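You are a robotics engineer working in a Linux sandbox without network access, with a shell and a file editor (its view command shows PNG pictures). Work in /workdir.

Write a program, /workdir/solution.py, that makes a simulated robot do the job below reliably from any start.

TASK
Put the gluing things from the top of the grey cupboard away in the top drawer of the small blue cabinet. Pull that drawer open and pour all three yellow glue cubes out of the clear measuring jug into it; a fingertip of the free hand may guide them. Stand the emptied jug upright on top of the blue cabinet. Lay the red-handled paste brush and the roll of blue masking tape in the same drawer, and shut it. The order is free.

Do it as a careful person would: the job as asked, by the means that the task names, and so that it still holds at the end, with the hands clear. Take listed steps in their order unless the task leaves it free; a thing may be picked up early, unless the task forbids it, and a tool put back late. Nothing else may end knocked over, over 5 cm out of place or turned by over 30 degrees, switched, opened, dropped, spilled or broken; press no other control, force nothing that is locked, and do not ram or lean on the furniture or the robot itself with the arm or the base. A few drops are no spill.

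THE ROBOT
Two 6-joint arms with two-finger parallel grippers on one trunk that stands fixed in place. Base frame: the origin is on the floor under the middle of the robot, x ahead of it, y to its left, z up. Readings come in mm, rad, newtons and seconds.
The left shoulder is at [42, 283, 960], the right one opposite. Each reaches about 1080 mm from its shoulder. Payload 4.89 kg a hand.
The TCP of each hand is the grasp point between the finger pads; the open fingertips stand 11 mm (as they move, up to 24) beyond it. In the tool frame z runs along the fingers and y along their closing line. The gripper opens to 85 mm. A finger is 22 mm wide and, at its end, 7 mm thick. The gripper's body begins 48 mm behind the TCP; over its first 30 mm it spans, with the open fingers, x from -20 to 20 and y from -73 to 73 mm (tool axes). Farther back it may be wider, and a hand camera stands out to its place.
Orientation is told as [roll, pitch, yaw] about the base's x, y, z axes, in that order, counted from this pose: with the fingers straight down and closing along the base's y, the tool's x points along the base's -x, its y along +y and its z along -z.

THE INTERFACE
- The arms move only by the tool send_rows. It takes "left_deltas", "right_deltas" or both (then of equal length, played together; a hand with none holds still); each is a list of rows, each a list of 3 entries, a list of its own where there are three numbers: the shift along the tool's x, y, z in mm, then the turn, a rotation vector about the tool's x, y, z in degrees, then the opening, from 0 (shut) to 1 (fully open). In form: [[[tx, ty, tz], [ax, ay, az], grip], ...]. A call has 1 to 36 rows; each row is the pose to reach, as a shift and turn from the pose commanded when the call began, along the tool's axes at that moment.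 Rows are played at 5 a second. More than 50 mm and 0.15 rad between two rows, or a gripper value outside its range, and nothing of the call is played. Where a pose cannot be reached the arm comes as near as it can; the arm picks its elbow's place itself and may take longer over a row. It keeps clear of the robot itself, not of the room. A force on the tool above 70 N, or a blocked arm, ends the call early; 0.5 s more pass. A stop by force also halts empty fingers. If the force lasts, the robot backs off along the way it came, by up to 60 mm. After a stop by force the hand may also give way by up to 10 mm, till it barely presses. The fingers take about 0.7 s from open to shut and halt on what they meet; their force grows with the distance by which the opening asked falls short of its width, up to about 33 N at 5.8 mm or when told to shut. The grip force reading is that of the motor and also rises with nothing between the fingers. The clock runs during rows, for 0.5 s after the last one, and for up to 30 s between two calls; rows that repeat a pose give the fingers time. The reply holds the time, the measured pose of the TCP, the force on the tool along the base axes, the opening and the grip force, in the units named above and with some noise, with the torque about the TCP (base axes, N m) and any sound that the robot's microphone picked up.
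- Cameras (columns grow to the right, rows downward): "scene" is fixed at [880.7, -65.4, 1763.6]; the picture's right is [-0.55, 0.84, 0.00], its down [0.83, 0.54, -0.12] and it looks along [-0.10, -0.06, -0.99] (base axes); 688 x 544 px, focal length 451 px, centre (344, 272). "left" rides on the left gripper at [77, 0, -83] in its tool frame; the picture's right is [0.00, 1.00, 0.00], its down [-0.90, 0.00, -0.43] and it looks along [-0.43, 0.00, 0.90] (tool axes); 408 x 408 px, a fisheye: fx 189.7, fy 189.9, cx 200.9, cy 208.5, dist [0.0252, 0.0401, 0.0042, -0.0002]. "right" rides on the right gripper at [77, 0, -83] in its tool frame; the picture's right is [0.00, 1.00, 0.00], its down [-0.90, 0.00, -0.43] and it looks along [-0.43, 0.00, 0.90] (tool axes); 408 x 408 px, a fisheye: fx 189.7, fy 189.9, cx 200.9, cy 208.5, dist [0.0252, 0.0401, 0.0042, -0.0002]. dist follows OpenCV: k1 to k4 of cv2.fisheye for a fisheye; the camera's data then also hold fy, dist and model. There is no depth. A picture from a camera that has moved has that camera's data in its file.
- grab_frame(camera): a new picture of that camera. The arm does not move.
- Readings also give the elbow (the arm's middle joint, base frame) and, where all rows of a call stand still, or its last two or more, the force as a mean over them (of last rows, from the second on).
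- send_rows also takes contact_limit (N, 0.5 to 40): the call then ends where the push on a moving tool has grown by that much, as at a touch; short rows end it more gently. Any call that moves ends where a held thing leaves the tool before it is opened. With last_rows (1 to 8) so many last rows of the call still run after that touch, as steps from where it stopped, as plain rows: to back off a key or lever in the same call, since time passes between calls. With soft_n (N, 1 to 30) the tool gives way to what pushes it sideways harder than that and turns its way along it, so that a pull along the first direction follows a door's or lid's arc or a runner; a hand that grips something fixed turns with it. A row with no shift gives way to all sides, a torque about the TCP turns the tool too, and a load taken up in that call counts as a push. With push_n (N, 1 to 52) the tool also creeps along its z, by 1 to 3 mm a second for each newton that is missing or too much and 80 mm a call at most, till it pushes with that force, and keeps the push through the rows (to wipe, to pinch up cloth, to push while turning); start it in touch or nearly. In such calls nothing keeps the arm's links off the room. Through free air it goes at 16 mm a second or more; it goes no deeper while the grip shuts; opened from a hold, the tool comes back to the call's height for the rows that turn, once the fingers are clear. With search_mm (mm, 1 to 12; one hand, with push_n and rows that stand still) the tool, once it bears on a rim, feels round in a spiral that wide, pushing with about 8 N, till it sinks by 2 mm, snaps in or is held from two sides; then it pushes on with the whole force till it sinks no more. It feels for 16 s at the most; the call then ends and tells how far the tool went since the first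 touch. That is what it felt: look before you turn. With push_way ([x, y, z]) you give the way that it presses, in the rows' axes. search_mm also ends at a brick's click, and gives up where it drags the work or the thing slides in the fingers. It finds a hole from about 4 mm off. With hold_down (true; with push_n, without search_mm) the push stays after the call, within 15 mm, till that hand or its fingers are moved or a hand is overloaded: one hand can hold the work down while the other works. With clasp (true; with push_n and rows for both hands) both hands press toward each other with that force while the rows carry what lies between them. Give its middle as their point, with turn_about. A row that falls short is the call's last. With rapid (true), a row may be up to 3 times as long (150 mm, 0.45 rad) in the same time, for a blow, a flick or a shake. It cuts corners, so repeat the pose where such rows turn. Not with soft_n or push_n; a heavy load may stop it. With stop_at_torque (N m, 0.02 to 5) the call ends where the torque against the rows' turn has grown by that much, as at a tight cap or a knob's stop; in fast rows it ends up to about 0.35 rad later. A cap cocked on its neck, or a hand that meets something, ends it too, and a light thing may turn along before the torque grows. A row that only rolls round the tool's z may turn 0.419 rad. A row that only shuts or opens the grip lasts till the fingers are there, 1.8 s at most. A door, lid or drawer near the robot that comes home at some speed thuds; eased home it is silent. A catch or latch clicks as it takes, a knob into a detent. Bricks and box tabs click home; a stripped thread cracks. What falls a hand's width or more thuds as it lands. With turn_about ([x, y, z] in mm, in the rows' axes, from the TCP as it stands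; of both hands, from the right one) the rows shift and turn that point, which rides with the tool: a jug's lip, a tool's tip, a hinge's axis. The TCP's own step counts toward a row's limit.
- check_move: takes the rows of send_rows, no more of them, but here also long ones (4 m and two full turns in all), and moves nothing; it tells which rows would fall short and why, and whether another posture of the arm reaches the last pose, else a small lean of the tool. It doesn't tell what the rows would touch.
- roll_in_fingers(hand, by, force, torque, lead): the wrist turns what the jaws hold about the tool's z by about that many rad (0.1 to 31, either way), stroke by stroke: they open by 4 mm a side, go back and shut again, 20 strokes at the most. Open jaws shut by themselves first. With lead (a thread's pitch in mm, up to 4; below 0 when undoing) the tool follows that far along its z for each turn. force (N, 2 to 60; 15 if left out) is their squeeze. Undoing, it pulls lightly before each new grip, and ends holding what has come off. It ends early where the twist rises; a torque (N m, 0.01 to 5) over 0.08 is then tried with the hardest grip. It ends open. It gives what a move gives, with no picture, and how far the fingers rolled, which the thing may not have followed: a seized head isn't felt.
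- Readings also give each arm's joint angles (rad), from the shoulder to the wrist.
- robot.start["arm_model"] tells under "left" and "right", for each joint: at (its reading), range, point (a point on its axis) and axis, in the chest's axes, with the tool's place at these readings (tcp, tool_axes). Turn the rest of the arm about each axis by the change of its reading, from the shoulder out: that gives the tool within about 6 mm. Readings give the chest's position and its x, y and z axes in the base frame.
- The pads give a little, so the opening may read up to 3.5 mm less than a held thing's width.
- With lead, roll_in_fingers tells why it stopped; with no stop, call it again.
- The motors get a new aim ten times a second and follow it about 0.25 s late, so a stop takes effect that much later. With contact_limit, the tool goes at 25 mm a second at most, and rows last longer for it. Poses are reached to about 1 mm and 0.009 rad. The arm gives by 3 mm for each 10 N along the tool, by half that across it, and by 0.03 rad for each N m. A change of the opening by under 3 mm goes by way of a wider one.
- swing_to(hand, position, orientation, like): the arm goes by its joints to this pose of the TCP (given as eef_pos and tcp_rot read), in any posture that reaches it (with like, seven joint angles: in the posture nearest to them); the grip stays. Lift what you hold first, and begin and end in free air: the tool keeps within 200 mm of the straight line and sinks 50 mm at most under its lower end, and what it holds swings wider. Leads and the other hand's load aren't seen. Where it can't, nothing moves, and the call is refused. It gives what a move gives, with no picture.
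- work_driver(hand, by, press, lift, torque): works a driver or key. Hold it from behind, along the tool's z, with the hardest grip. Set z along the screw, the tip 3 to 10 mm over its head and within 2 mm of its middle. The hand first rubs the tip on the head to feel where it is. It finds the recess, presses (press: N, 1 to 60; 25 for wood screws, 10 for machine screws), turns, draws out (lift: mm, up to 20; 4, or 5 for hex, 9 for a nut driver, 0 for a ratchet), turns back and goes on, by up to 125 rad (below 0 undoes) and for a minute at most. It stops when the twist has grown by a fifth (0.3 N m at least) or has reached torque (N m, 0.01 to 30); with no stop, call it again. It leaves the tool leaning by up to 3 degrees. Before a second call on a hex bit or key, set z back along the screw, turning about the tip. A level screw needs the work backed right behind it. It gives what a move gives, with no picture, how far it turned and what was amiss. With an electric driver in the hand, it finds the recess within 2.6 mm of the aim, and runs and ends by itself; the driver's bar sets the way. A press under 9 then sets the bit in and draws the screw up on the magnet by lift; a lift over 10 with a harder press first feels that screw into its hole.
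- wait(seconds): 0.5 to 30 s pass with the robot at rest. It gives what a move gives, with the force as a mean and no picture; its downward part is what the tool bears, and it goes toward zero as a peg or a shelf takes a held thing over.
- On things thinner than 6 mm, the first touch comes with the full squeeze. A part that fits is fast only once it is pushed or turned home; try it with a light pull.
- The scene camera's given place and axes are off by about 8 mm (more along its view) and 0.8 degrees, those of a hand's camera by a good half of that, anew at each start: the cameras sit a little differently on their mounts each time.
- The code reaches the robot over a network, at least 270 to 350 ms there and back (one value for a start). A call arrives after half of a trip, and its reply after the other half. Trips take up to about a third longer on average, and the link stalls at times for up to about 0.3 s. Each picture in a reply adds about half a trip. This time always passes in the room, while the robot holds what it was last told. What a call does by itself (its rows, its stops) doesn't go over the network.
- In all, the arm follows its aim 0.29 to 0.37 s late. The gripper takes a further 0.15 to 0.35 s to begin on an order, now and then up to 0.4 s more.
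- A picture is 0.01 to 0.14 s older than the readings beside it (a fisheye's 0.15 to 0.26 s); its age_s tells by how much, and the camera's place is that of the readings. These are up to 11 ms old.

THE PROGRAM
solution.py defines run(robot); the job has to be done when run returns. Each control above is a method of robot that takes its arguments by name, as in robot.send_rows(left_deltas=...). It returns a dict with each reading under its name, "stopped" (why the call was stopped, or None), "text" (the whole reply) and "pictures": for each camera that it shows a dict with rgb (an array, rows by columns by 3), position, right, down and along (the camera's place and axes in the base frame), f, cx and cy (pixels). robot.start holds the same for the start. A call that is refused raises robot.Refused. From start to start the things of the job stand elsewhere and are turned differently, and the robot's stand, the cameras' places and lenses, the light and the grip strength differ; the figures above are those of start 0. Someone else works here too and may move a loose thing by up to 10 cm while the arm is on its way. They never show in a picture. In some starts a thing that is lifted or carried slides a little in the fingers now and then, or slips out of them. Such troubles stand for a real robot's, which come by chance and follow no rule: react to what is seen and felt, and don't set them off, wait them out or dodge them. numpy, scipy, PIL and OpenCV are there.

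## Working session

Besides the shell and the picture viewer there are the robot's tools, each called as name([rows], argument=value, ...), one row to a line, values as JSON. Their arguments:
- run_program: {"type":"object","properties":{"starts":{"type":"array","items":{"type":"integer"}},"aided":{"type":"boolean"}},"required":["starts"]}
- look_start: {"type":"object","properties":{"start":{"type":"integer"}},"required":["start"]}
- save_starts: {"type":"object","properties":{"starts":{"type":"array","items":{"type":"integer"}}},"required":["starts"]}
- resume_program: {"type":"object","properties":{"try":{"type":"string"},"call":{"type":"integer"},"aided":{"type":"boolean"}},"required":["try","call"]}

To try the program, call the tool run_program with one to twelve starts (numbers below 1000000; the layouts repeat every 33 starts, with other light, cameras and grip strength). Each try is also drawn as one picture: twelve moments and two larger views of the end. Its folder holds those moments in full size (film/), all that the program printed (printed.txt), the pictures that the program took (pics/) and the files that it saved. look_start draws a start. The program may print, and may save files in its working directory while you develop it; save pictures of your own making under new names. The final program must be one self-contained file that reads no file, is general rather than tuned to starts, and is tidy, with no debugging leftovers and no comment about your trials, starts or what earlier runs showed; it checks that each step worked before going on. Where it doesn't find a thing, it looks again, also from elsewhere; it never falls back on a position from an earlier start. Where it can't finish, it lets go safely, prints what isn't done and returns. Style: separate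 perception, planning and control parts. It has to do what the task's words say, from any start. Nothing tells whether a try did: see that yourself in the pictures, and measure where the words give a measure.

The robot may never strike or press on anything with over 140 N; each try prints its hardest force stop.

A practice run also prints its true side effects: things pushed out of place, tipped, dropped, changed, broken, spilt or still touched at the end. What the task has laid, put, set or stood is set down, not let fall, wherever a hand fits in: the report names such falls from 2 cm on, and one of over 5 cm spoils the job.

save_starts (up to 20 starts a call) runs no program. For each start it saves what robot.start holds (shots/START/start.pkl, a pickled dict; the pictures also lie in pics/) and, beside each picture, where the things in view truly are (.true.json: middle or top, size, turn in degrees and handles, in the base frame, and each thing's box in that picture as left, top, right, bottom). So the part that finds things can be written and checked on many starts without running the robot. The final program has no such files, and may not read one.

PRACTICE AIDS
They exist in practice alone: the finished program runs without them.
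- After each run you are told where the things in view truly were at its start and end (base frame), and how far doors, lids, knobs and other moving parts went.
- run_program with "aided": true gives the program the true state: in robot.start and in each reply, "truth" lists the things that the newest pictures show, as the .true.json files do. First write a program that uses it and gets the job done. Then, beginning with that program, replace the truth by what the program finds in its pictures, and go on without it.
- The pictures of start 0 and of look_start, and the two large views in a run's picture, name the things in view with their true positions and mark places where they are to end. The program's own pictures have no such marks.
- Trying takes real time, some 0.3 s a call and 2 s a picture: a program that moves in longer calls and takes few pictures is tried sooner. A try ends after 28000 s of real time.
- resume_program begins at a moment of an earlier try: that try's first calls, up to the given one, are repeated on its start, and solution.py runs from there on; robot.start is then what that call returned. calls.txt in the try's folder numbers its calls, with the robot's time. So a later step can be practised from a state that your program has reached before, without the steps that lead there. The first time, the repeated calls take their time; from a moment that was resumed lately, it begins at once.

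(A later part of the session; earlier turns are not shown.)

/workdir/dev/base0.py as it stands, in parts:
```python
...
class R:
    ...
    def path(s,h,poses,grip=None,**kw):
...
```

```bash
cd /workdir && sed -n 1480,1965p solution.py
```

```text
class Body:
    """The robot's controls and readings, in terms of poses in the base frame."""

    def __init__(self, robot):
        self.robot, self.readings = robot, robot.start
        chest = np.array(robot.start["chest position"])
        self.arms = {hand: Arm(hand, robot.start["arm_model"][hand], chest) for hand in HANDS}
        self.asked_width = {hand: FULL_OPENING for hand in HANDS}
        self.bumped = False         # whether a move through free air has met something

    def tool(self, hand):
        roll, pitch, yaw = self.readings[f"{hand}_tcp_rot"]
        return (shift(*self.readings[f"{hand}_eef_pos"])
                @ turn("z", yaw) @ turn("y", pitch) @ turn("x", roll) @ FINGERS_DOWN)

    def joints(self, hand):
        return np.array(self.readings[f"{hand}_joint angles"])[Arm.JOINTS]

    def width(self, hand):
        return self.readings[f"{hand}_grip_width"]

    def picture(self, camera):
        return self.robot.grab_frame(camera=camera)["pictures"][camera]

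    def _call(self, control, **arguments):
        try:
            self.readings = control(**arguments)
        except self.robot.Refused as refusal:
            raise Setback(f"a move was refused: {refusal}") from None
        return self.readings["stopped"]

    def _play(self, hand, poses, **options):
        """Runs the tool through poses; gives the reason if it was stopped on the way."""
        starts = [self.tool(hand), *poses[:-1]]
        poses = np.concatenate([straight(a, b, 45, 0.13) for a, b in zip(starts, poses)])
        for part in np.array_split(poses, math.ceil(len(poses) / (ROWS_PER_CALL - 1))):
            here = self.tool(hand)
            local = inverse(here) @ np.concatenate([straight(here, part[0], 48, 0.14), part[1:]])
            turns = np.degrees(Rotation.from_matrix(local[:, :3, :3]).as_rotvec())
            rows = [[place.tolist(), rotation.tolist(), self.asked_width[hand] / FULL_OPENING]
                    for place, rotation in zip(place_of(local), turns)]
            stopped = self._call(self.robot.send_rows, **{f"{hand}_deltas": rows}, **options)
            if stopped:
                return stopped
            if gap(self.tool(hand), part[-1])[0] > 15:
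                return "it fell short"
        return None

    def move(self, hand, poses):
        """A move through free air. Once one has met something, all later ones go slowly and end at a touch."""
        self._expect_free(hand, self._play(hand, poses, **({"contact_limit": 20} if self.bumped else {})))

    def _expect_free(self, hand, stopped):
        if stopped:
            self.bumped = self.bumped or "force" in stopped
            raise Setback(f"the {hand} arm did not get there: {stopped}")

    def feel(self, hand, poses, force):
        """A slow move that ends at a touch of this force; tells whether it touched."""
        return bool(self._play(hand, poses, contact_limit=force))

    def grip(self, hand, width):
        """Sets the fingers' opening; gives the width that they came to."""
        self.asked_width[hand] = width
        self._play(hand, [self.tool(hand)])
        return self.width(hand)

    def travel(self, hand, path):
        """Follows joint angles: by rows where the tool's pose fixes them well, by short swings elsewhere."""
        arm = self.arms[hand]
        poses, wrists = arm.poses(path), np.sign(path[:, 4])
        regular = np.isfinite(np.where(wrists > 0, arm.solve(poses, 1)[1], arm.solve(poses, -1)[1]))
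        by_rows = regular[:-1] & regular[1:] & (wrists[:-1] == wrists[1:])
        for rows, steps in itertools.groupby(range(1, len(path)), key=lambda step: by_rows[step - 1]):
            steps = list(steps)
            if rows:
                self.move(hand, poses[steps])
            else:
                for part in np.array_split(steps, math.ceil(len(steps) / 8)):
                    self._swing(hand, path[part[-1]])
            if np.abs(self.joints(hand) - path[steps[-1]]).max() > 0.2:
                raise Setback(f"the {hand} arm took another posture")

    def _swing(self, hand, joints):
        pose = self.arms[hand].poses(joints)
        angles = Rotation.from_matrix((pose @ FINGERS_DOWN)[:3, :3]).as_euler("xyz")
        self._expect_free(hand, self._call(self.robot.swing_to, hand=hand, position=place_of(pose).tolist(),
                                           orientation=angles.tolist(), like=np.insert(joints, 2, 0).tolist()))


def get_bearings(body):
    """The cameras' calibration and the cabinet's rough pose; if it is not seen, the hands rise and spread."""
    for _ in range(3):
        calibration, cameras = Calibration(), [Camera(body.picture("scene"))]
        for hand in HANDS:
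            picture = body.picture(hand)
            calibration.add_pads(hand, picture, body.tool(hand))
            cameras.append(calibration.camera(hand, picture))
        cabinet = find_cabinet(cameras)
        if cabinet is not None:
            return calibration, cabinet
        for hand, side in zip(HANDS, (1, -1)):
            body.move(hand, [shift(-30, 110 * side, 70) @ body.tool(hand)])
    raise Setback("the blue cabinet was not found")


class Job:
    """The steps of the job. Each may be called again after a setback, and checks its own outcome."""

    def __init__(self, body):
        self.body = body
        self.calibration, cabinet = get_bearings(body)
        self.layout = Layout(cabinet)
        self.planner = Planner(body.arms, self.layout, body.joints)
        self.margin = WARY_MARGIN   # wide while the layout is in doubt
        self.held = None            # the grip in which a thing is held
        self.trail = []             # the tool's poses since that thing was lifted
        self.way_out = None         # the hand that is close to something, and its way back to free air
        self.cubes_in_jug, self.cubes_in_drawer, self.pours = True, 0, 0

    # Moving about

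    def _travel(self, hand, goal):
        start = self.body.joints(hand)
        if np.abs(start - goal).max() < 0.03:
            return
        space = self.planner.space(hand, self.body.asked_width[hand], self.layout.obstacles())
        for margin in span(WARY_MARGIN if self.body.bumped else self.margin, TRANSIT_MARGIN, 15):
            path = space.route(start, goal, margin)
            if path is not None:
                self.body.travel(hand, path)
                return
        raise Setback(f"no free way for the {hand} arm was found")

    def park(self, hand):
        self._travel(hand, self.body.arms[hand].parked)

    def go(self, hand, joints):
        """Brings one arm to a posture, with the other one out of its way."""
        self.park(other_hand(hand))
        self._travel(hand, joints)

    def _come_before(self, hand, wrist, tool, width):
        """Brings the hand, at this opening, to where it can run in straight to this pose."""
        self.go(hand, self.body.arms[hand].solve(tool @ shift(0, 0, -STANDOFF), wrist)[0])
        if self.body.asked_width[hand] != width:
            self.body.grip(hand, width)

    def _run_in(self, hand, poses, aim):
        """Feels its way through poses, close to things."""
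        self.way_out = hand, straight_back
        if self.body.feel(hand, poses, 4) and gap(self.body.tool(hand), poses[-1])[0] > 6:
            raise Setback(f"the hand touched something on its way to the {aim}")

    def _leave(self):
        if self.way_out:
            (hand, poses), self.way_out = self.way_out, None
            self.body.move(hand, poses(self.body.tool(hand)))

    # Looking

    def _picture_of(self, target, eye, wide):
        """A hand and its picture of target from about eye, the rows along wide; all in the cabinet's frame."""
        target, eye = transform(self.layout.cabinet, [target, eye])
        hand, joints = self.planner.view(target, eye, self.layout.cabinet[:3, :3] @ wide)
        self.go(hand, joints)
        return hand, self.body.picture(hand)

    def _look_at(self, target, eye, wide):
        """Such a picture, calibrated."""
        hand, picture = self._picture_of(target, eye, wide)
        self.calibration.add_cabinet(hand, picture)
        self.layout.cabinet = self.calibration.cabinet
        return self.calibration.camera(hand, picture)

    def _measure_cabinet(self):
        """Looks for the cabinet from close above, till a picture shows its top just where it has been found."""
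        for x, height in ((-170, 330), (-60, 400), (-260, 400)):
            hand, picture = self._picture_of((-120, 0, CABINET_TOP), (x, 0, CABINET_TOP + height), (1, 0, 0))
            cabinet = find_cabinet([self.calibration.camera(hand, picture)])
            if cabinet is not None:
                self.calibration.guess_cabinet(cabinet)
                if self.calibration.add_cabinet(hand, picture) > 0.75:
                    self.layout.cabinet, self.margin = self.calibration.cabinet, TRANSIT_MARGIN
                    self.layout.opening = find_opening(self.calibration.camera(hand, picture), self.layout.cabinet)
                    return
        raise Setback("the cabinet was not made out from close by")

    def _note(self, camera, area, names):
        """Updates the layout with the things that a picture shows on an area; gives the names of those seen."""
        seen = set()
        for name in names:
            pose = FINDERS[name](camera, area)
            if pose is not None:
                self.layout.note(name, pose)
                seen.add(name)
        return seen

    def survey_cupboard(self, along=0.5, also=()):
        y = CUPBOARD_Y[1] + along * (CUPBOARD_Y[0] - CUPBOARD_Y[1])
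        camera = self._look_at((0, y, CUPBOARD_TOP), (-90, y, CUPBOARD_TOP + 420), (0, 1, 0))
        seen = self._note(camera, self.layout.cupboard_top, {"brush", "tape", *also})
        self.layout.clutter = find_clutter(camera, self.layout.cupboard_top.inner(15), self.layout.things)
        return seen

    def survey_drawer(self, x=60, height=380):
        front = CABINET_FRONT - self.layout.opening
        camera = self._look_at((front + 170, 0, DRAWER_FLOOR), (front + x, 0, DRAWER_FLOOR + height), (1, 0, 0))
        self.layout.opening = find_opening(camera, self.layout.cabinet)
        self.layout.cubes, cubes = find_cubes(camera, self.layout.drawer_floor)
        self.cubes_in_drawer = max(cubes, self.cubes_in_drawer)
        return self._note(camera, self.layout.drawer_floor, ("brush", "tape"))

    def survey_cabinet(self, x=-140):
        camera = self._look_at((0, 0, CABINET_TOP), (x, 30, CABINET_TOP + 420), (1, 0, 0))
        seen = self._note(camera, self.layout.cabinet_top, FINDERS)
        if "jug" in seen:
            self.cubes_in_jug = find_cubes(camera, Area.about(self.layout.things["jug"], 55))[1] > 0
        return seen

    def locate(self, name):
        """Looks for a thing where it was last seen, then on every surface and from several places."""
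        surveys = [(self.layout.cupboard_top, lambda: self.survey_cupboard(also=[name])),
                   (self.layout.drawer_floor, self.survey_drawer), (self.layout.cabinet_top, self.survey_cabinet)]
        surveys.sort(key=lambda survey: not self.lies_on(name, survey[0]))
        looks = [survey for _, survey in surveys] + [
            lambda: self.survey_cupboard(0.2, [name]), lambda: self.survey_cupboard(0.75, [name]),
            lambda: self.survey_drawer(0, 250), lambda: self.survey_cabinet(-20)]
        if not any(name in look() for look in looks):
            raise Setback(f"the {name} was not found")

    def _inspect_jug(self):
        """Looks at the jug from nearby, from one side after another, till it is clear where its handle points."""
        guess, cameras = self.layout.things["jug"], []
        middle = place_of(inverse(self.layout.cabinet) @ guess) + (0, 0, JUG_HEIGHT / 2)
        for azimuth in np.array([180, 235, 125]) * DEG:
            cos, sin = math.cos(azimuth), math.sin(azimuth)
            cameras.append(self._look_at(middle, middle + (220 * cos, 220 * sin, 170), (-sin, cos, 0)))
            pose = fit_jug(cameras[-2:], guess, np.arange(0, 360, 4) * DEG)
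            if pose is not None:
                self.layout.things["jug"], self.layout.jug_turn_known = pose, True
                return
        raise Setback("the jug's handle was not made out")

    def lies_on(self, name, area):
        return name in self.layout.things and area.contains(self.layout.things[name])

    # The drawer

    def _note_opening(self, stroke):
        """Works out the drawer's opening from where the hand stopped."""
        offsets = place_of(stroke.poses - self.body.tool(stroke.hand)) @ self.layout.cabinet[:3, 0]
        nearest = np.argmin(np.abs(offsets))
        self.layout.opening = max(0.0, stroke.openings[nearest] + offsets[nearest])

    def _draw_out(self, stroke):
        self.body.feel(stroke.hand, stroke.poses[1:], 25)
        self._note_opening(stroke)
        self._leave()

    def open_drawer(self):
        self._measure_cabinet()
        if self.layout.opening < HALF_OPEN:
            stroke = self.planner.pull()
            self._come_before(stroke.hand, stroke.wrist, stroke.poses[0], BAR_APPROACH_WIDTH)
            self._run_in(stroke.hand, stroke.poses[:1], "drawer's bar")
            if abs(self.body.grip(stroke.hand, 0) - BAR_THICKNESS) > 4:
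                raise Setback("the drawer's bar was missed")
            self.body.grip(stroke.hand, BAR_PULLING_WIDTH)
            self._draw_out(stroke)
        if HALF_OPEN <= self.layout.opening < OPEN_ENOUGH:
            stroke = self.planner.hook()
            self._come_before(stroke.hand, stroke.wrist, stroke.poses[0], 0)
            self._run_in(stroke.hand, stroke.poses[:1], "drawer's front")
            self._draw_out(stroke)
        self.survey_drawer()
        if self.layout.opening < OPEN_ENOUGH:
            raise Setback("the drawer did not come open")

    def shut_drawer(self):
        stroke = self.planner.push()
        self._come_before(stroke.hand, stroke.wrist, stroke.poses[0], 0)
        self._run_in(stroke.hand, stroke.poses[:1], "drawer's front")
        if not self.body.feel(stroke.hand, stroke.poses[:1 + np.argmax(stroke.openings < 45)], 15):
            beyond = shift(*10 * self.layout.cabinet[:3, 0]) @ stroke.poses[-1]
            self.body.feel(stroke.hand, straight(self.body.tool(stroke.hand), beyond, 2), 8)
        self._note_opening(stroke)
        self._leave()
        camera = self._look_at((-120, 0, CABINET_TOP), (-170, 0, CABINET_TOP + 330), (1, 0, 0))
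        self.layout.opening = max(self.layout.opening, find_opening(camera, self.layout.cabinet))
        if self.layout.opening > 6:
            raise Setback("the drawer is not shut")

    # Things

    def _holds(self):
        grasps = self.held.grasps
        return abs(self.body.width(self.held.hand) - grasps.width) <= grasps.width_tolerance

    def _check_hold(self):
        if not self._holds():
            raise Setback(f"the {self.held.grasps.name} is not rightly in the fingers")

    def _track(self, grip, thing):
        """The thing's pose from a new picture close to it."""
        name = grip.grasps.name
        pose = find_again(name, self.calibration.camera(grip.hand, self.body.picture(grip.hand)), thing)
        if pose is None:
            raise Setback(f"the {name} is no longer where it was")
        return pose

    def _take(self, transfer):
        """Comes to a thing, keeping it in sight, grips it and lifts it."""
        grip, body = transfer.grip, self.body
        hand, grasps, tool = grip.hand, grip.grasps, transfer.thing @ grip.hold
        self._come_before(hand, grip.wrist, tool, grasps.approach_width)
        for distance in (60, 28, 0):
            thing = self._track(grip, transfer.thing)
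            if distance:
                tool = thing @ grip.hold
            aligned = tool @ shift(0, 0, place_of(inverse(tool) @ body.tool(hand))[2])
            self._run_in(hand, [aligned, *straight(aligned, tool @ shift(0, 0, -distance), 5)], grasps.name)
        body.grip(hand, 0)
        self.held, self.trail, self.way_out = grip, [], (hand, grasps.leaving)
        self._check_hold()
        self._carry(straight(tool, shift(0, 0, LIFT) @ tool, 12))

    def _carry(self, poses):
        self.trail.extend(poses)
        self.body.move(self.held.hand, poses)
        self._check_hold()

    def _lower(self, depth):
        """Lowers what is held till it meets a support; gives how far it went."""
        hand = self.held.hand
        start = self.body.tool(hand)
        if not self.body.feel(hand, straight(start, shift(0, 0, -depth) @ start, 3), self.held.grasps.landing_force):
            raise Setback(f"the {self.held.grasps.name} met no support")
        return start[2, 3] - self.body.tool(hand)[2, 3]

    def _let_go(self):
        grip, self.held = self.held, None
        self.body.grip(grip.hand, grip.grasps.release_width)
        self._leave()

    def _set_down(self, goals):
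        """Sets what is held down at one of the goals; where it catches on something, at another."""
        grip, name = self.held, self.held.grasps.name
        for _ in range(3):
            placement = self.planner.placement(grip, self.body.tool(grip.hand), goals)
            if placement is None:
                break
            _, goal, path = placement
            self._carry(path)
            height = goals.hover - self._lower(goals.hover + 14)
            self._check_hold()
            if height <= HIGHEST_REST:
                self.layout.things[name] = goal
                self._let_go()
                return
            self._carry(path[-1:])
            goals = goals.away_from(goal)
        raise Setback(f"no way to set the {name} down was found")

    def _pour(self):
        """Tips the jug over the drawer and rights it again; from the second time on, it is shaken too."""
        grip, body = self.held, self.body
        pouring = self.planner.pouring(grip, body.tool(grip.hand))
        if pouring is None:
            raise Setback("no way to pour was found")
        _, spot, path = pouring
        self._carry(path)
        upright, tilts = len(self.trail), pouring_tilts(FULL_TILT)
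        poses = pouring_poses(spot, tilts) @ grip.hold
        self._carry(poses[tilts < 80 * DEG])
        self.trail.extend(poses[tilts >= 80 * DEG])
        body.feel(grip.hand, poses[tilts >= 80 * DEG], 10)
        self._check_hold()
        reached = nearest_pose(poses, body.tool(grip.hand))
        shaking = [poses[max(reached - 5, 0)], poses[reached]] * 4 if self.pours else []
        righting = pouring_poses(spot, tilts[reached::-3], lowest=70) @ grip.hold
        body.move(grip.hand, [*[poses[reached]] * 5, *shaking, *[righting[0]] * 3, *righting, poses[0]])
        self._check_hold()
        self.trail, self.pours = self.trail[:upright], self.pours + 1

    def _deliver(self, grasps, choices, pour=False):
        """Brings a thing to one of the goals, by way of another place on the cupboard if need be."""
        for may_relay in (True, True, False):
            if grasps is JUG_STRAP:
                self._inspect_jug()
            transfer, goals = self.planner.delivery(grasps, choices, pour, may_relay)
            last_leg = any(goals is choice for choice in choices)
            try:
                self._take(transfer)
                if pour and last_leg:
                    self._pour()
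                self._set_down(goals)
            except Setback:
                self.planner.failed_grips.append(transfer.grip)
                raise
            self.locate(grasps.name)
            if last_leg:
                return

    def empty_jug(self):
        self.locate("jug")
        if self.cubes_in_jug or not self.lies_on("jug", self.layout.cabinet_top):
            self._deliver(JUG_STRAP, [self.planner.cabinet_goals()], pour=self.cubes_in_jug)
        if self.cubes_in_jug or not self.lies_on("jug", self.layout.cabinet_top):
            raise Setback("the jug does not stand empty on the cabinet")

    def count_cubes(self):
        for x, height in ((60, 380), (0, 250), (150, 300)):
            self.survey_drawer(x, height)
            if self.cubes_in_drawer >= CUBE_COUNT:
                return
        raise Setback(f"only {self.cubes_in_drawer} of the cubes are seen in the drawer")

    def lay_in_drawer(self, grasps):
        name = grasps.name
        self.locate(name)
        if not self.lies_on(name, self.layout.drawer_floor):
            self._deliver(grasps, [self.planner.drawer_goals(name, crowded) for crowded in (False, True)])
        if not self.lies_on(name, self.layout.drawer_floor):
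            raise Setback(f"the {name} is not in the drawer")

    def recover(self):
        """Puts what is held back where it was taken, lets go, and draws the hand back into free air."""
        if self.held and self.trail and self._holds():
            self.body.move(self.held.hand, self.trail[nearest_pose(self.trail, self.body.tool(self.held.hand))::-1])
        self.trail = []
        if self.held and self._holds():
            self._lower(LIFT + 14)
        if self.held:
            self._let_go()
        elif self.way_out and self.body.width(self.way_out[0]) > self.body.asked_width[self.way_out[0]] + 2:
            self.body.grip(self.way_out[0], BAR_APPROACH_WIDTH)
        self._leave()

    def withdraw(self):
        for hand in HANDS:
            self.park(hand)


def attempt(job, step, times=ATTEMPTS):
    """Tries a step until it works out; tells whether it did."""
    for _ in range(times):
        try:
            job.recover()
            step()
            return True
        except Setback as setback:
            print(f"Setback: {setback}.")
    return False


def put_away(job):
    """Does the job; gives what is left undone."""
    if not attempt(job, job.open_drawer):
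        return ["opening the drawer, and so all the rest"]
    steps = {"emptying the jug and standing it on the cabinet": (job.empty_jug, ATTEMPTS),
             "getting all the cubes into the drawer": (job.count_cubes, 1),
             "laying the brush in the drawer": (lambda: job.lay_in_drawer(BRUSH_FERRULE), ATTEMPTS),
             "laying the tape in the drawer": (lambda: job.lay_in_drawer(TAPE_WALL), ATTEMPTS)}
    undone = list(steps)
    for _ in range(2):
        undone = [text for text in undone if not attempt(job, *steps[text])]
    return undone if attempt(job, job.shut_drawer) else undone + ["shutting the drawer"]


def run(robot):
    try:
        job = Job(Body(robot))
    except Setback as setback:
        print(f"Nothing is done: {setback}.")
        return
    undone = put_away(job)
    if not attempt(job, job.withdraw):
        undone.append("drawing the hands clear")
    print("Not done: " + "; ".join(undone) + "." if undone else "The job is done.")
```

```bash
cd /workdir && tail -22 runs/020_start3309/calls.txt && cmp solution.py dev/v3/solution.py && cat > solution.py <<'E'
import json
def run(robot):
    for camera in ("scene", "left", "right"):
        reply = robot.grab_frame(camera=camera)
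        print(camera, json.dumps(reply.get("truth"), default=str))
E
```

```text
106 381.1 s grab_frame
107 383.8 s send_rows
108 386.3 s send_rows
109 388.1 s send_rows
110 392.9 s send_rows
111 397.8 s send_rows
112 402.8 s send_rows
113 407.3 s send_rows
114 408.9 s send_rows
115 411.7 s send_rows
116 416.1 s send_rows
117 416.4 s grab_frame
118 425.1 s send_rows
119 426.8 s send_rows
120 432.2 s send_rows
121 444.5 s send_rows
122 449.8 s send_rows
123 452.1 s send_rows
124 459.1 s send_rows
125 459.4 s grab_frame
126 466.2 s send_rows
127 472.0 s send_rows
```

resume_program(try="020_start3309", call=127, aided=true)

```text
start 3309: the program ran to its end; ended at 465 s after 3 calls; force stops 0; side effects: none; picture: runs/023_start3309/film.png
truly, at the start (base frame, mm): top drawer middle [765.0, -454.0, 537.0], slid to 0.0 (shut 0.0, open 315.0); measuring jug middle [542.0, -688.0, 872.0], turned -135.0 degrees; jelly glue cube middle [558.0, -655.0, 816.0], turned 45.0 degrees; jelly glue cube middle [530.0, -684.0, 816.0], turned 45.0 degrees; jelly glue cube middle [569.0, -695.0, 816.0], turned 45.0 degrees; drawer cabinet top top [824.0, -513.0, 620.0], turned -135.0 degrees; paste brush middle [428.0, -1033.0, 808.0], turned -28.0 degrees; masking tape middle [471.0, -873.0, 812.0], turned 63.0 degrees
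truly, at the end (base frame, mm): top drawer middle [765.0, -454.0, 537.0], slid to -0.0 (shut 0.0, open 315.0); measuring jug middle [829.0, -498.0, 692.0], turned 62.0 degrees; drawer cabinet top top [824.0, -513.0, 620.0], turned -135.0 degrees; masking tape middle [471.0, -873.0, 812.0], turned 63.0 degrees
truly, parts that move: top drawer slides from 0 (shut) to 315 (open) mm: 0 at the start, 0 to 297.1 on the way, -0 at the end; second drawer slides from 0 (shut) to 315 (open) mm: 0 at the start, 0 to 0 on the way, 0 at the end; third drawer slides from 0 (shut) to 315 (open) mm: 0 at the start, 0 to 0 on the way, 0 at the end; fourth drawer slides from 0 (shut) to 315 (open) mm: 0 at the start, 0 to 0 on the way, 0 at the end; left low cupboard door turns from 0 (shut) to 108 (open) degrees: 0 at the start, 0 to 0 on the way, 0 at the end; fifth drawer slides from 0 (shut) to 315 (open) mm: 0 at the start, 0 to 0 on the way, 0 at the end
32.0, 24.0], "yaw": 116.0, "tilt": 180, "foot_top_z": [515.0, 539.0]}, {"name": "jelly glue cube", "centre": [855.0, -625.0, 531.0], "size": [32.0, 32.0, 24.0], "yaw": -55.0, "tilt": 90, "foot_top_z": [515.0, 547.0]}, {"name": "jelly glue cube", "centre": [907.0, -532.0, 527.0], "size": [32.0, 32.0, 24.0], "yaw": -13.0, "tilt": 0, "foot_top_z": [515.0, 539.0]}, {"name": "drawer cabinet top", "top": [824.0, -513.0, 620.0], "size": [256.0, 376.0], "yaw": -135.0}, {"name": "paste brush", "centre": [798.0, -501.0, 538.0], "size": [220.0, 51.0, 17.0], "yaw": -9.0, "tilt": 13, "foot_top_z": [509.0, 567.0], "handles": [[735.0, -491.0, 528.0]]}, {"name": "masking tape", "centre": [471.0, -873.0, 812.0], "size": [112.0, 112.0, 25.0], "yaw": 63.0, "tilt": 0, "foot_top_z": [800.0, 825.0]}]
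left [{"name": "top drawer", "centre": [765.0, -454.0, 537.0], "handles": [[654.0, -343.0, 552.0]], "moves": "slides", "axis": [-0.71, 0.71, 0.0], "now": -0.0, "shut_open": [0.0, 315.0]}, {"name": "measuring jug", "centre": [829.0, -498.0, 692.0], "size": [173.0, 120.0, 145.0], "yaw": 62.0, "tilt": 0, "foot_top_z": [620.0, 765.0], "handles": [[867.0, -428.0, 700.0]]}, {"name": "jelly glue cube", "centre": [873.0, -510.0, 527.0], "size": [32.0, 32.0, 24.0], "yaw": 116.0, "tilt": 180, "foot_top_z": [515.0, 539.0]}, {"name": "jelly glue cube", "centre": [855.0, -625.0, 531.0], "size": [32.0, 32.0, 24.0], "yaw": -55.0, "tilt": 90, "foot_top_z": [515.0, 547.0]}, {"name": "drawer cabinet top", "top": [824.0, -513.0, 620.0], "size": [256.0, 376.0], "yaw": -135.0}, {"name": "paste brush", "centre": [798.0, -501.0, 538.0], "size": [220.0, 51.0, 17.0], "yaw": -9.0, "tilt": 13, "foot_top_z": [509.0, 567.0], "handles": [[735.0, -491.0, 528.0]]}, {"name": "masking tape", "centre": [471.0, -873.0, 812.0], "size": [112.0, 112.0, 25.0], "yaw": 63.0, "tilt": 0, "foot_top_z": [800.0, 825.0]}]
right [{"name": "top drawer", "centre": [765.0, -454.0, 537.0], "handles": [[654.0, -343.0, 552.0]], "moves": "slides", "axis": [-0.71, 0.71, 0.0], "now": -0.0, "shut_open": [0.0, 315.0]}, {"name": "measuring jug", "centre": [829.0, -498.0, 692.0], "size": [173.0, 120.0, 145.0], "yaw": 62.0, "tilt": 0, "foot_top_z": [620.0, 765.0], "handles": [[867.0, -428.0, 700.0]]}, {"name": "drawer cabinet top", "top": [824.0, -513.0, 620.0], "size": [256.0, 376.0], "yaw": -135.0}, {"name": "masking tape", "centre": [471.0, -873.0, 812.0], "size": [112.0, 112.0, 25.0], "yaw": 63.0, "tilt": 0, "foot_top_z": [800.0, 825.0]}]
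```

```bash
cd /workdir && cp dev/v3/solution.py solution.py && cmp solution.py runs/020_start3309/solution.py && echo restored; ls runs/023_start3309 runs/023_start3309/pics runs/023_start3309/film; ls runs/020_start3309/pics | grep png | tr '\n' ' '; python3 - <<'E'
from PIL import Image, ImageDraw
import glob,os
fs=sorted(glob.glob('runs/020_start3309/pics/*.png'))[-12:]
im=Image.new('RGB',(408*4,408*3))
for k,f in enumerate(fs):
    i=Image.open(f).convert('RGB').resize((408,408)); ImageDraw.Draw(i).text((4,4),os.path.basename(f),fill=(255,255,0))
    im.paste(i,(408*(k%4),408*(k//4)))
im.save('dev/m.png')
E
```

```text
restored
runs/023_start3309:
calls.txt
film
film.png
pics
printed.txt
solution.py

runs/023_start3309/film:
00_0s.png
01_22s.png
02_53s.png
03_87s.png
04_112s.png
05_155s.png
06_190s.png
07_240s.png
08_286s.png
09_340s.png
10_424s.png
11_465s.png

runs/023_start3309/pics:
164_scene.json
164_scene.png
165_left.json
165_left.png
166_right.json
166_right.png
000_left.png 000_right.png 000_scene.png 001_scene.png 002_left.png 003_right.png 011_right.png 029_right.png 036_right.png 040_right.png 045_right.png 047_right.png 050_right.png 063_right.png 067_right.png 075_right.png 077_right.png 080_right.png 099_right.png 101_right.png 105_right.png 108_right.png 111_right.png 113_right.png 126_right.png 130_right.png 133_right.png 135_right.png 137_right.png 150_right.png 160_right.png 
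```

View /workdir/dev/m.png

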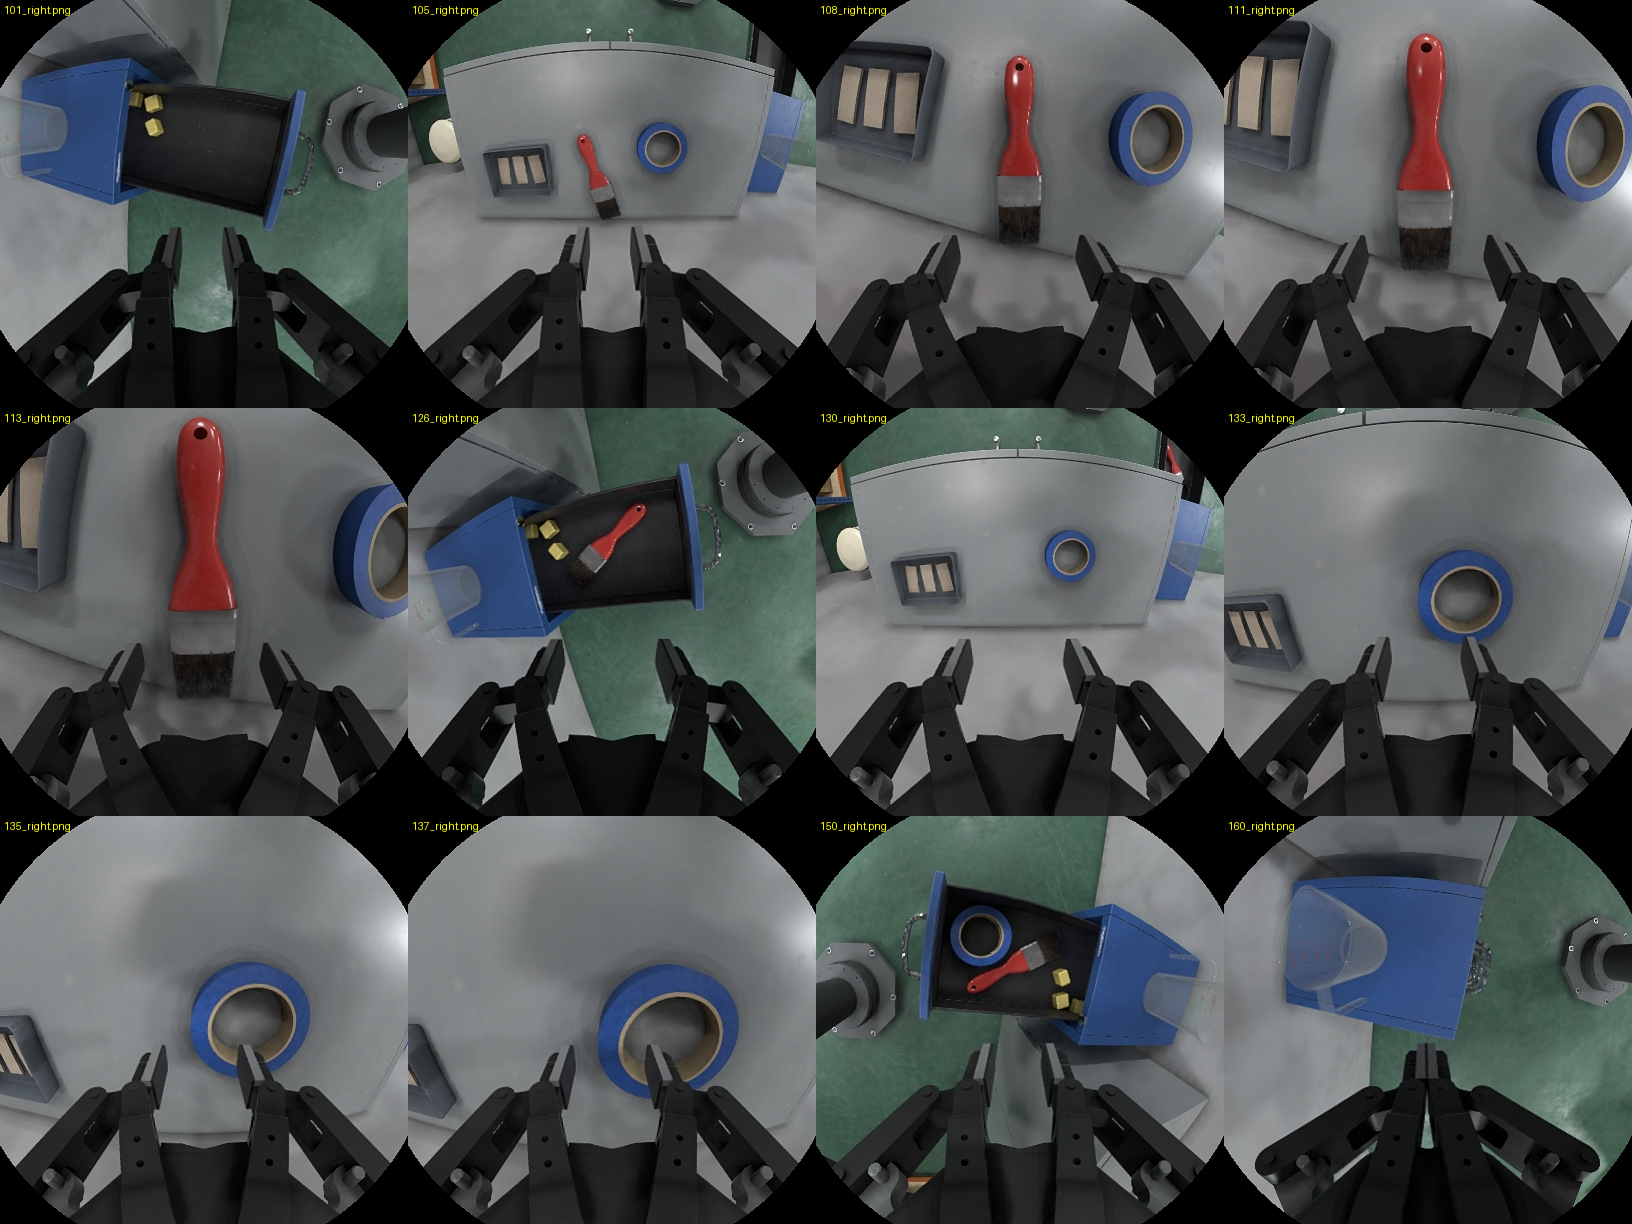

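View /workdir/runs/023_start3309/film.png

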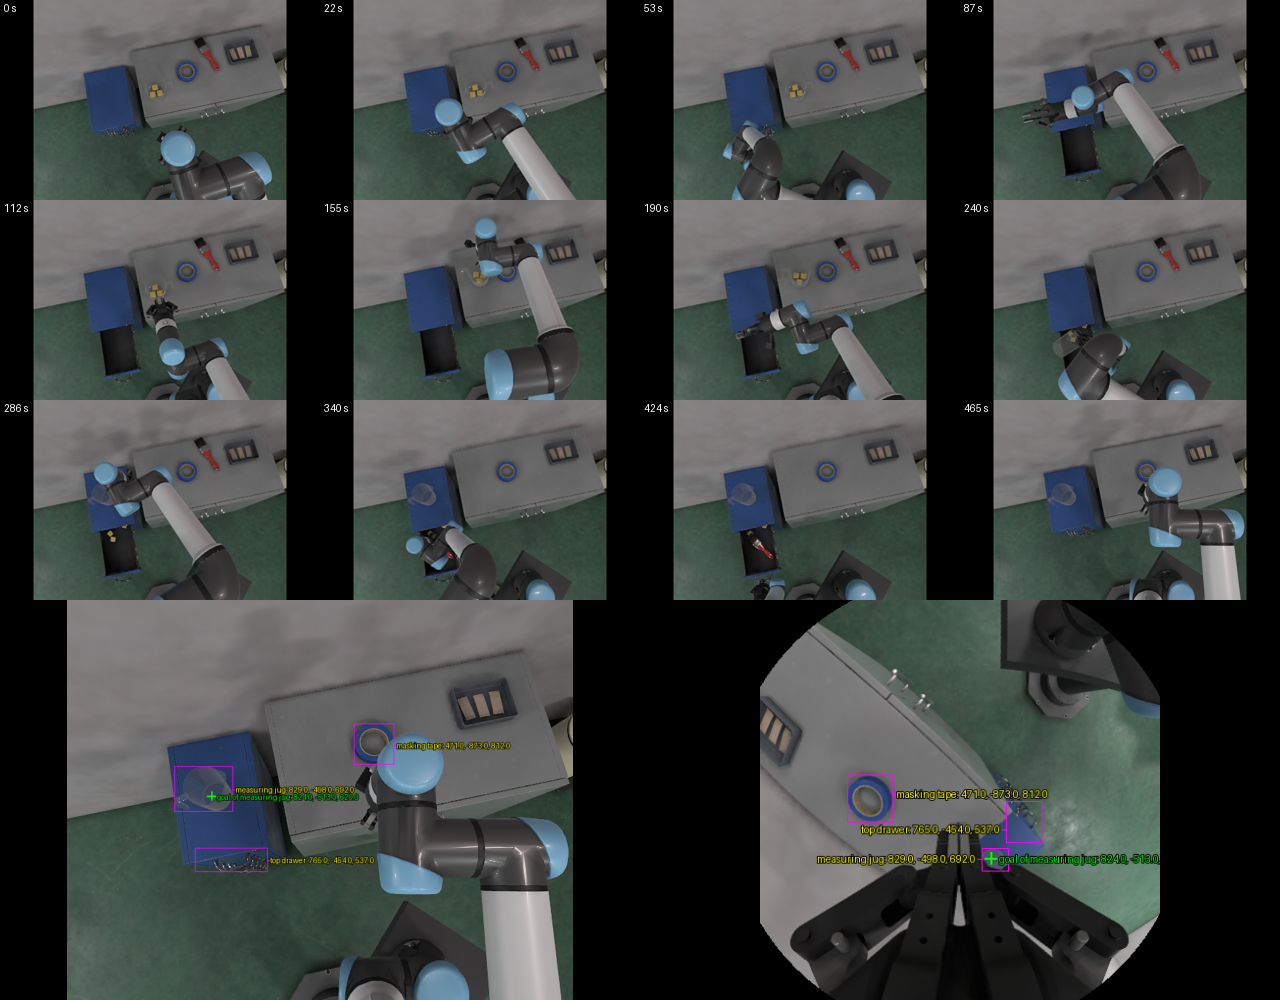

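```bash
cd /workdir && ls runs/020_start3309/film && python3 - <<'E'
from PIL import Image
import glob, numpy as np, cv2
a=np.array(Image.open(sorted(glob.glob('runs/020_start3309/film/*.png'))[-1]).convert('RGB'))
b=np.array(Image.open(sorted(glob.glob('runs/023_start3309/film/*.png'))[-1]).convert('RGB'))
print(a.shape,b.shape)
s=a.shape[1]/506
box=[int(v*s) for v in (105,225,230,300)]
ca,cb=[x[box[1]:box[3],box[0]:box[2]] for x in (a,b)]
print('mean abs diff round the drawer front',np.abs(ca.astype(int)-cb).mean(),'max',np.abs(ca.astype(int)-cb).max())
print('shift px',cv2.phaseCorrelate(ca.mean(-1),cb.mean(-1)))
Image.fromarray(np.hstack([ca,cb])).resize((ca.shape[1]*8,ca.shape[0]*4),Image.LANCZOS).save('dev/m.png')
E
```

```text
00_0s.png
01_17s.png
02_47s.png
03_81s.png
04_109s.png
05_148s.png
06_180s.png
07_231s.png
08_277s.png
09_328s.png
10_407s.png
11_472s.png
(400, 640, 3) (400, 640, 3)
mean abs diff round the drawer front 0.041994226071507886 max 2
shift px ((-0.0072015757440482275, -0.0013539590325848394), 0.9958648715203444)
```

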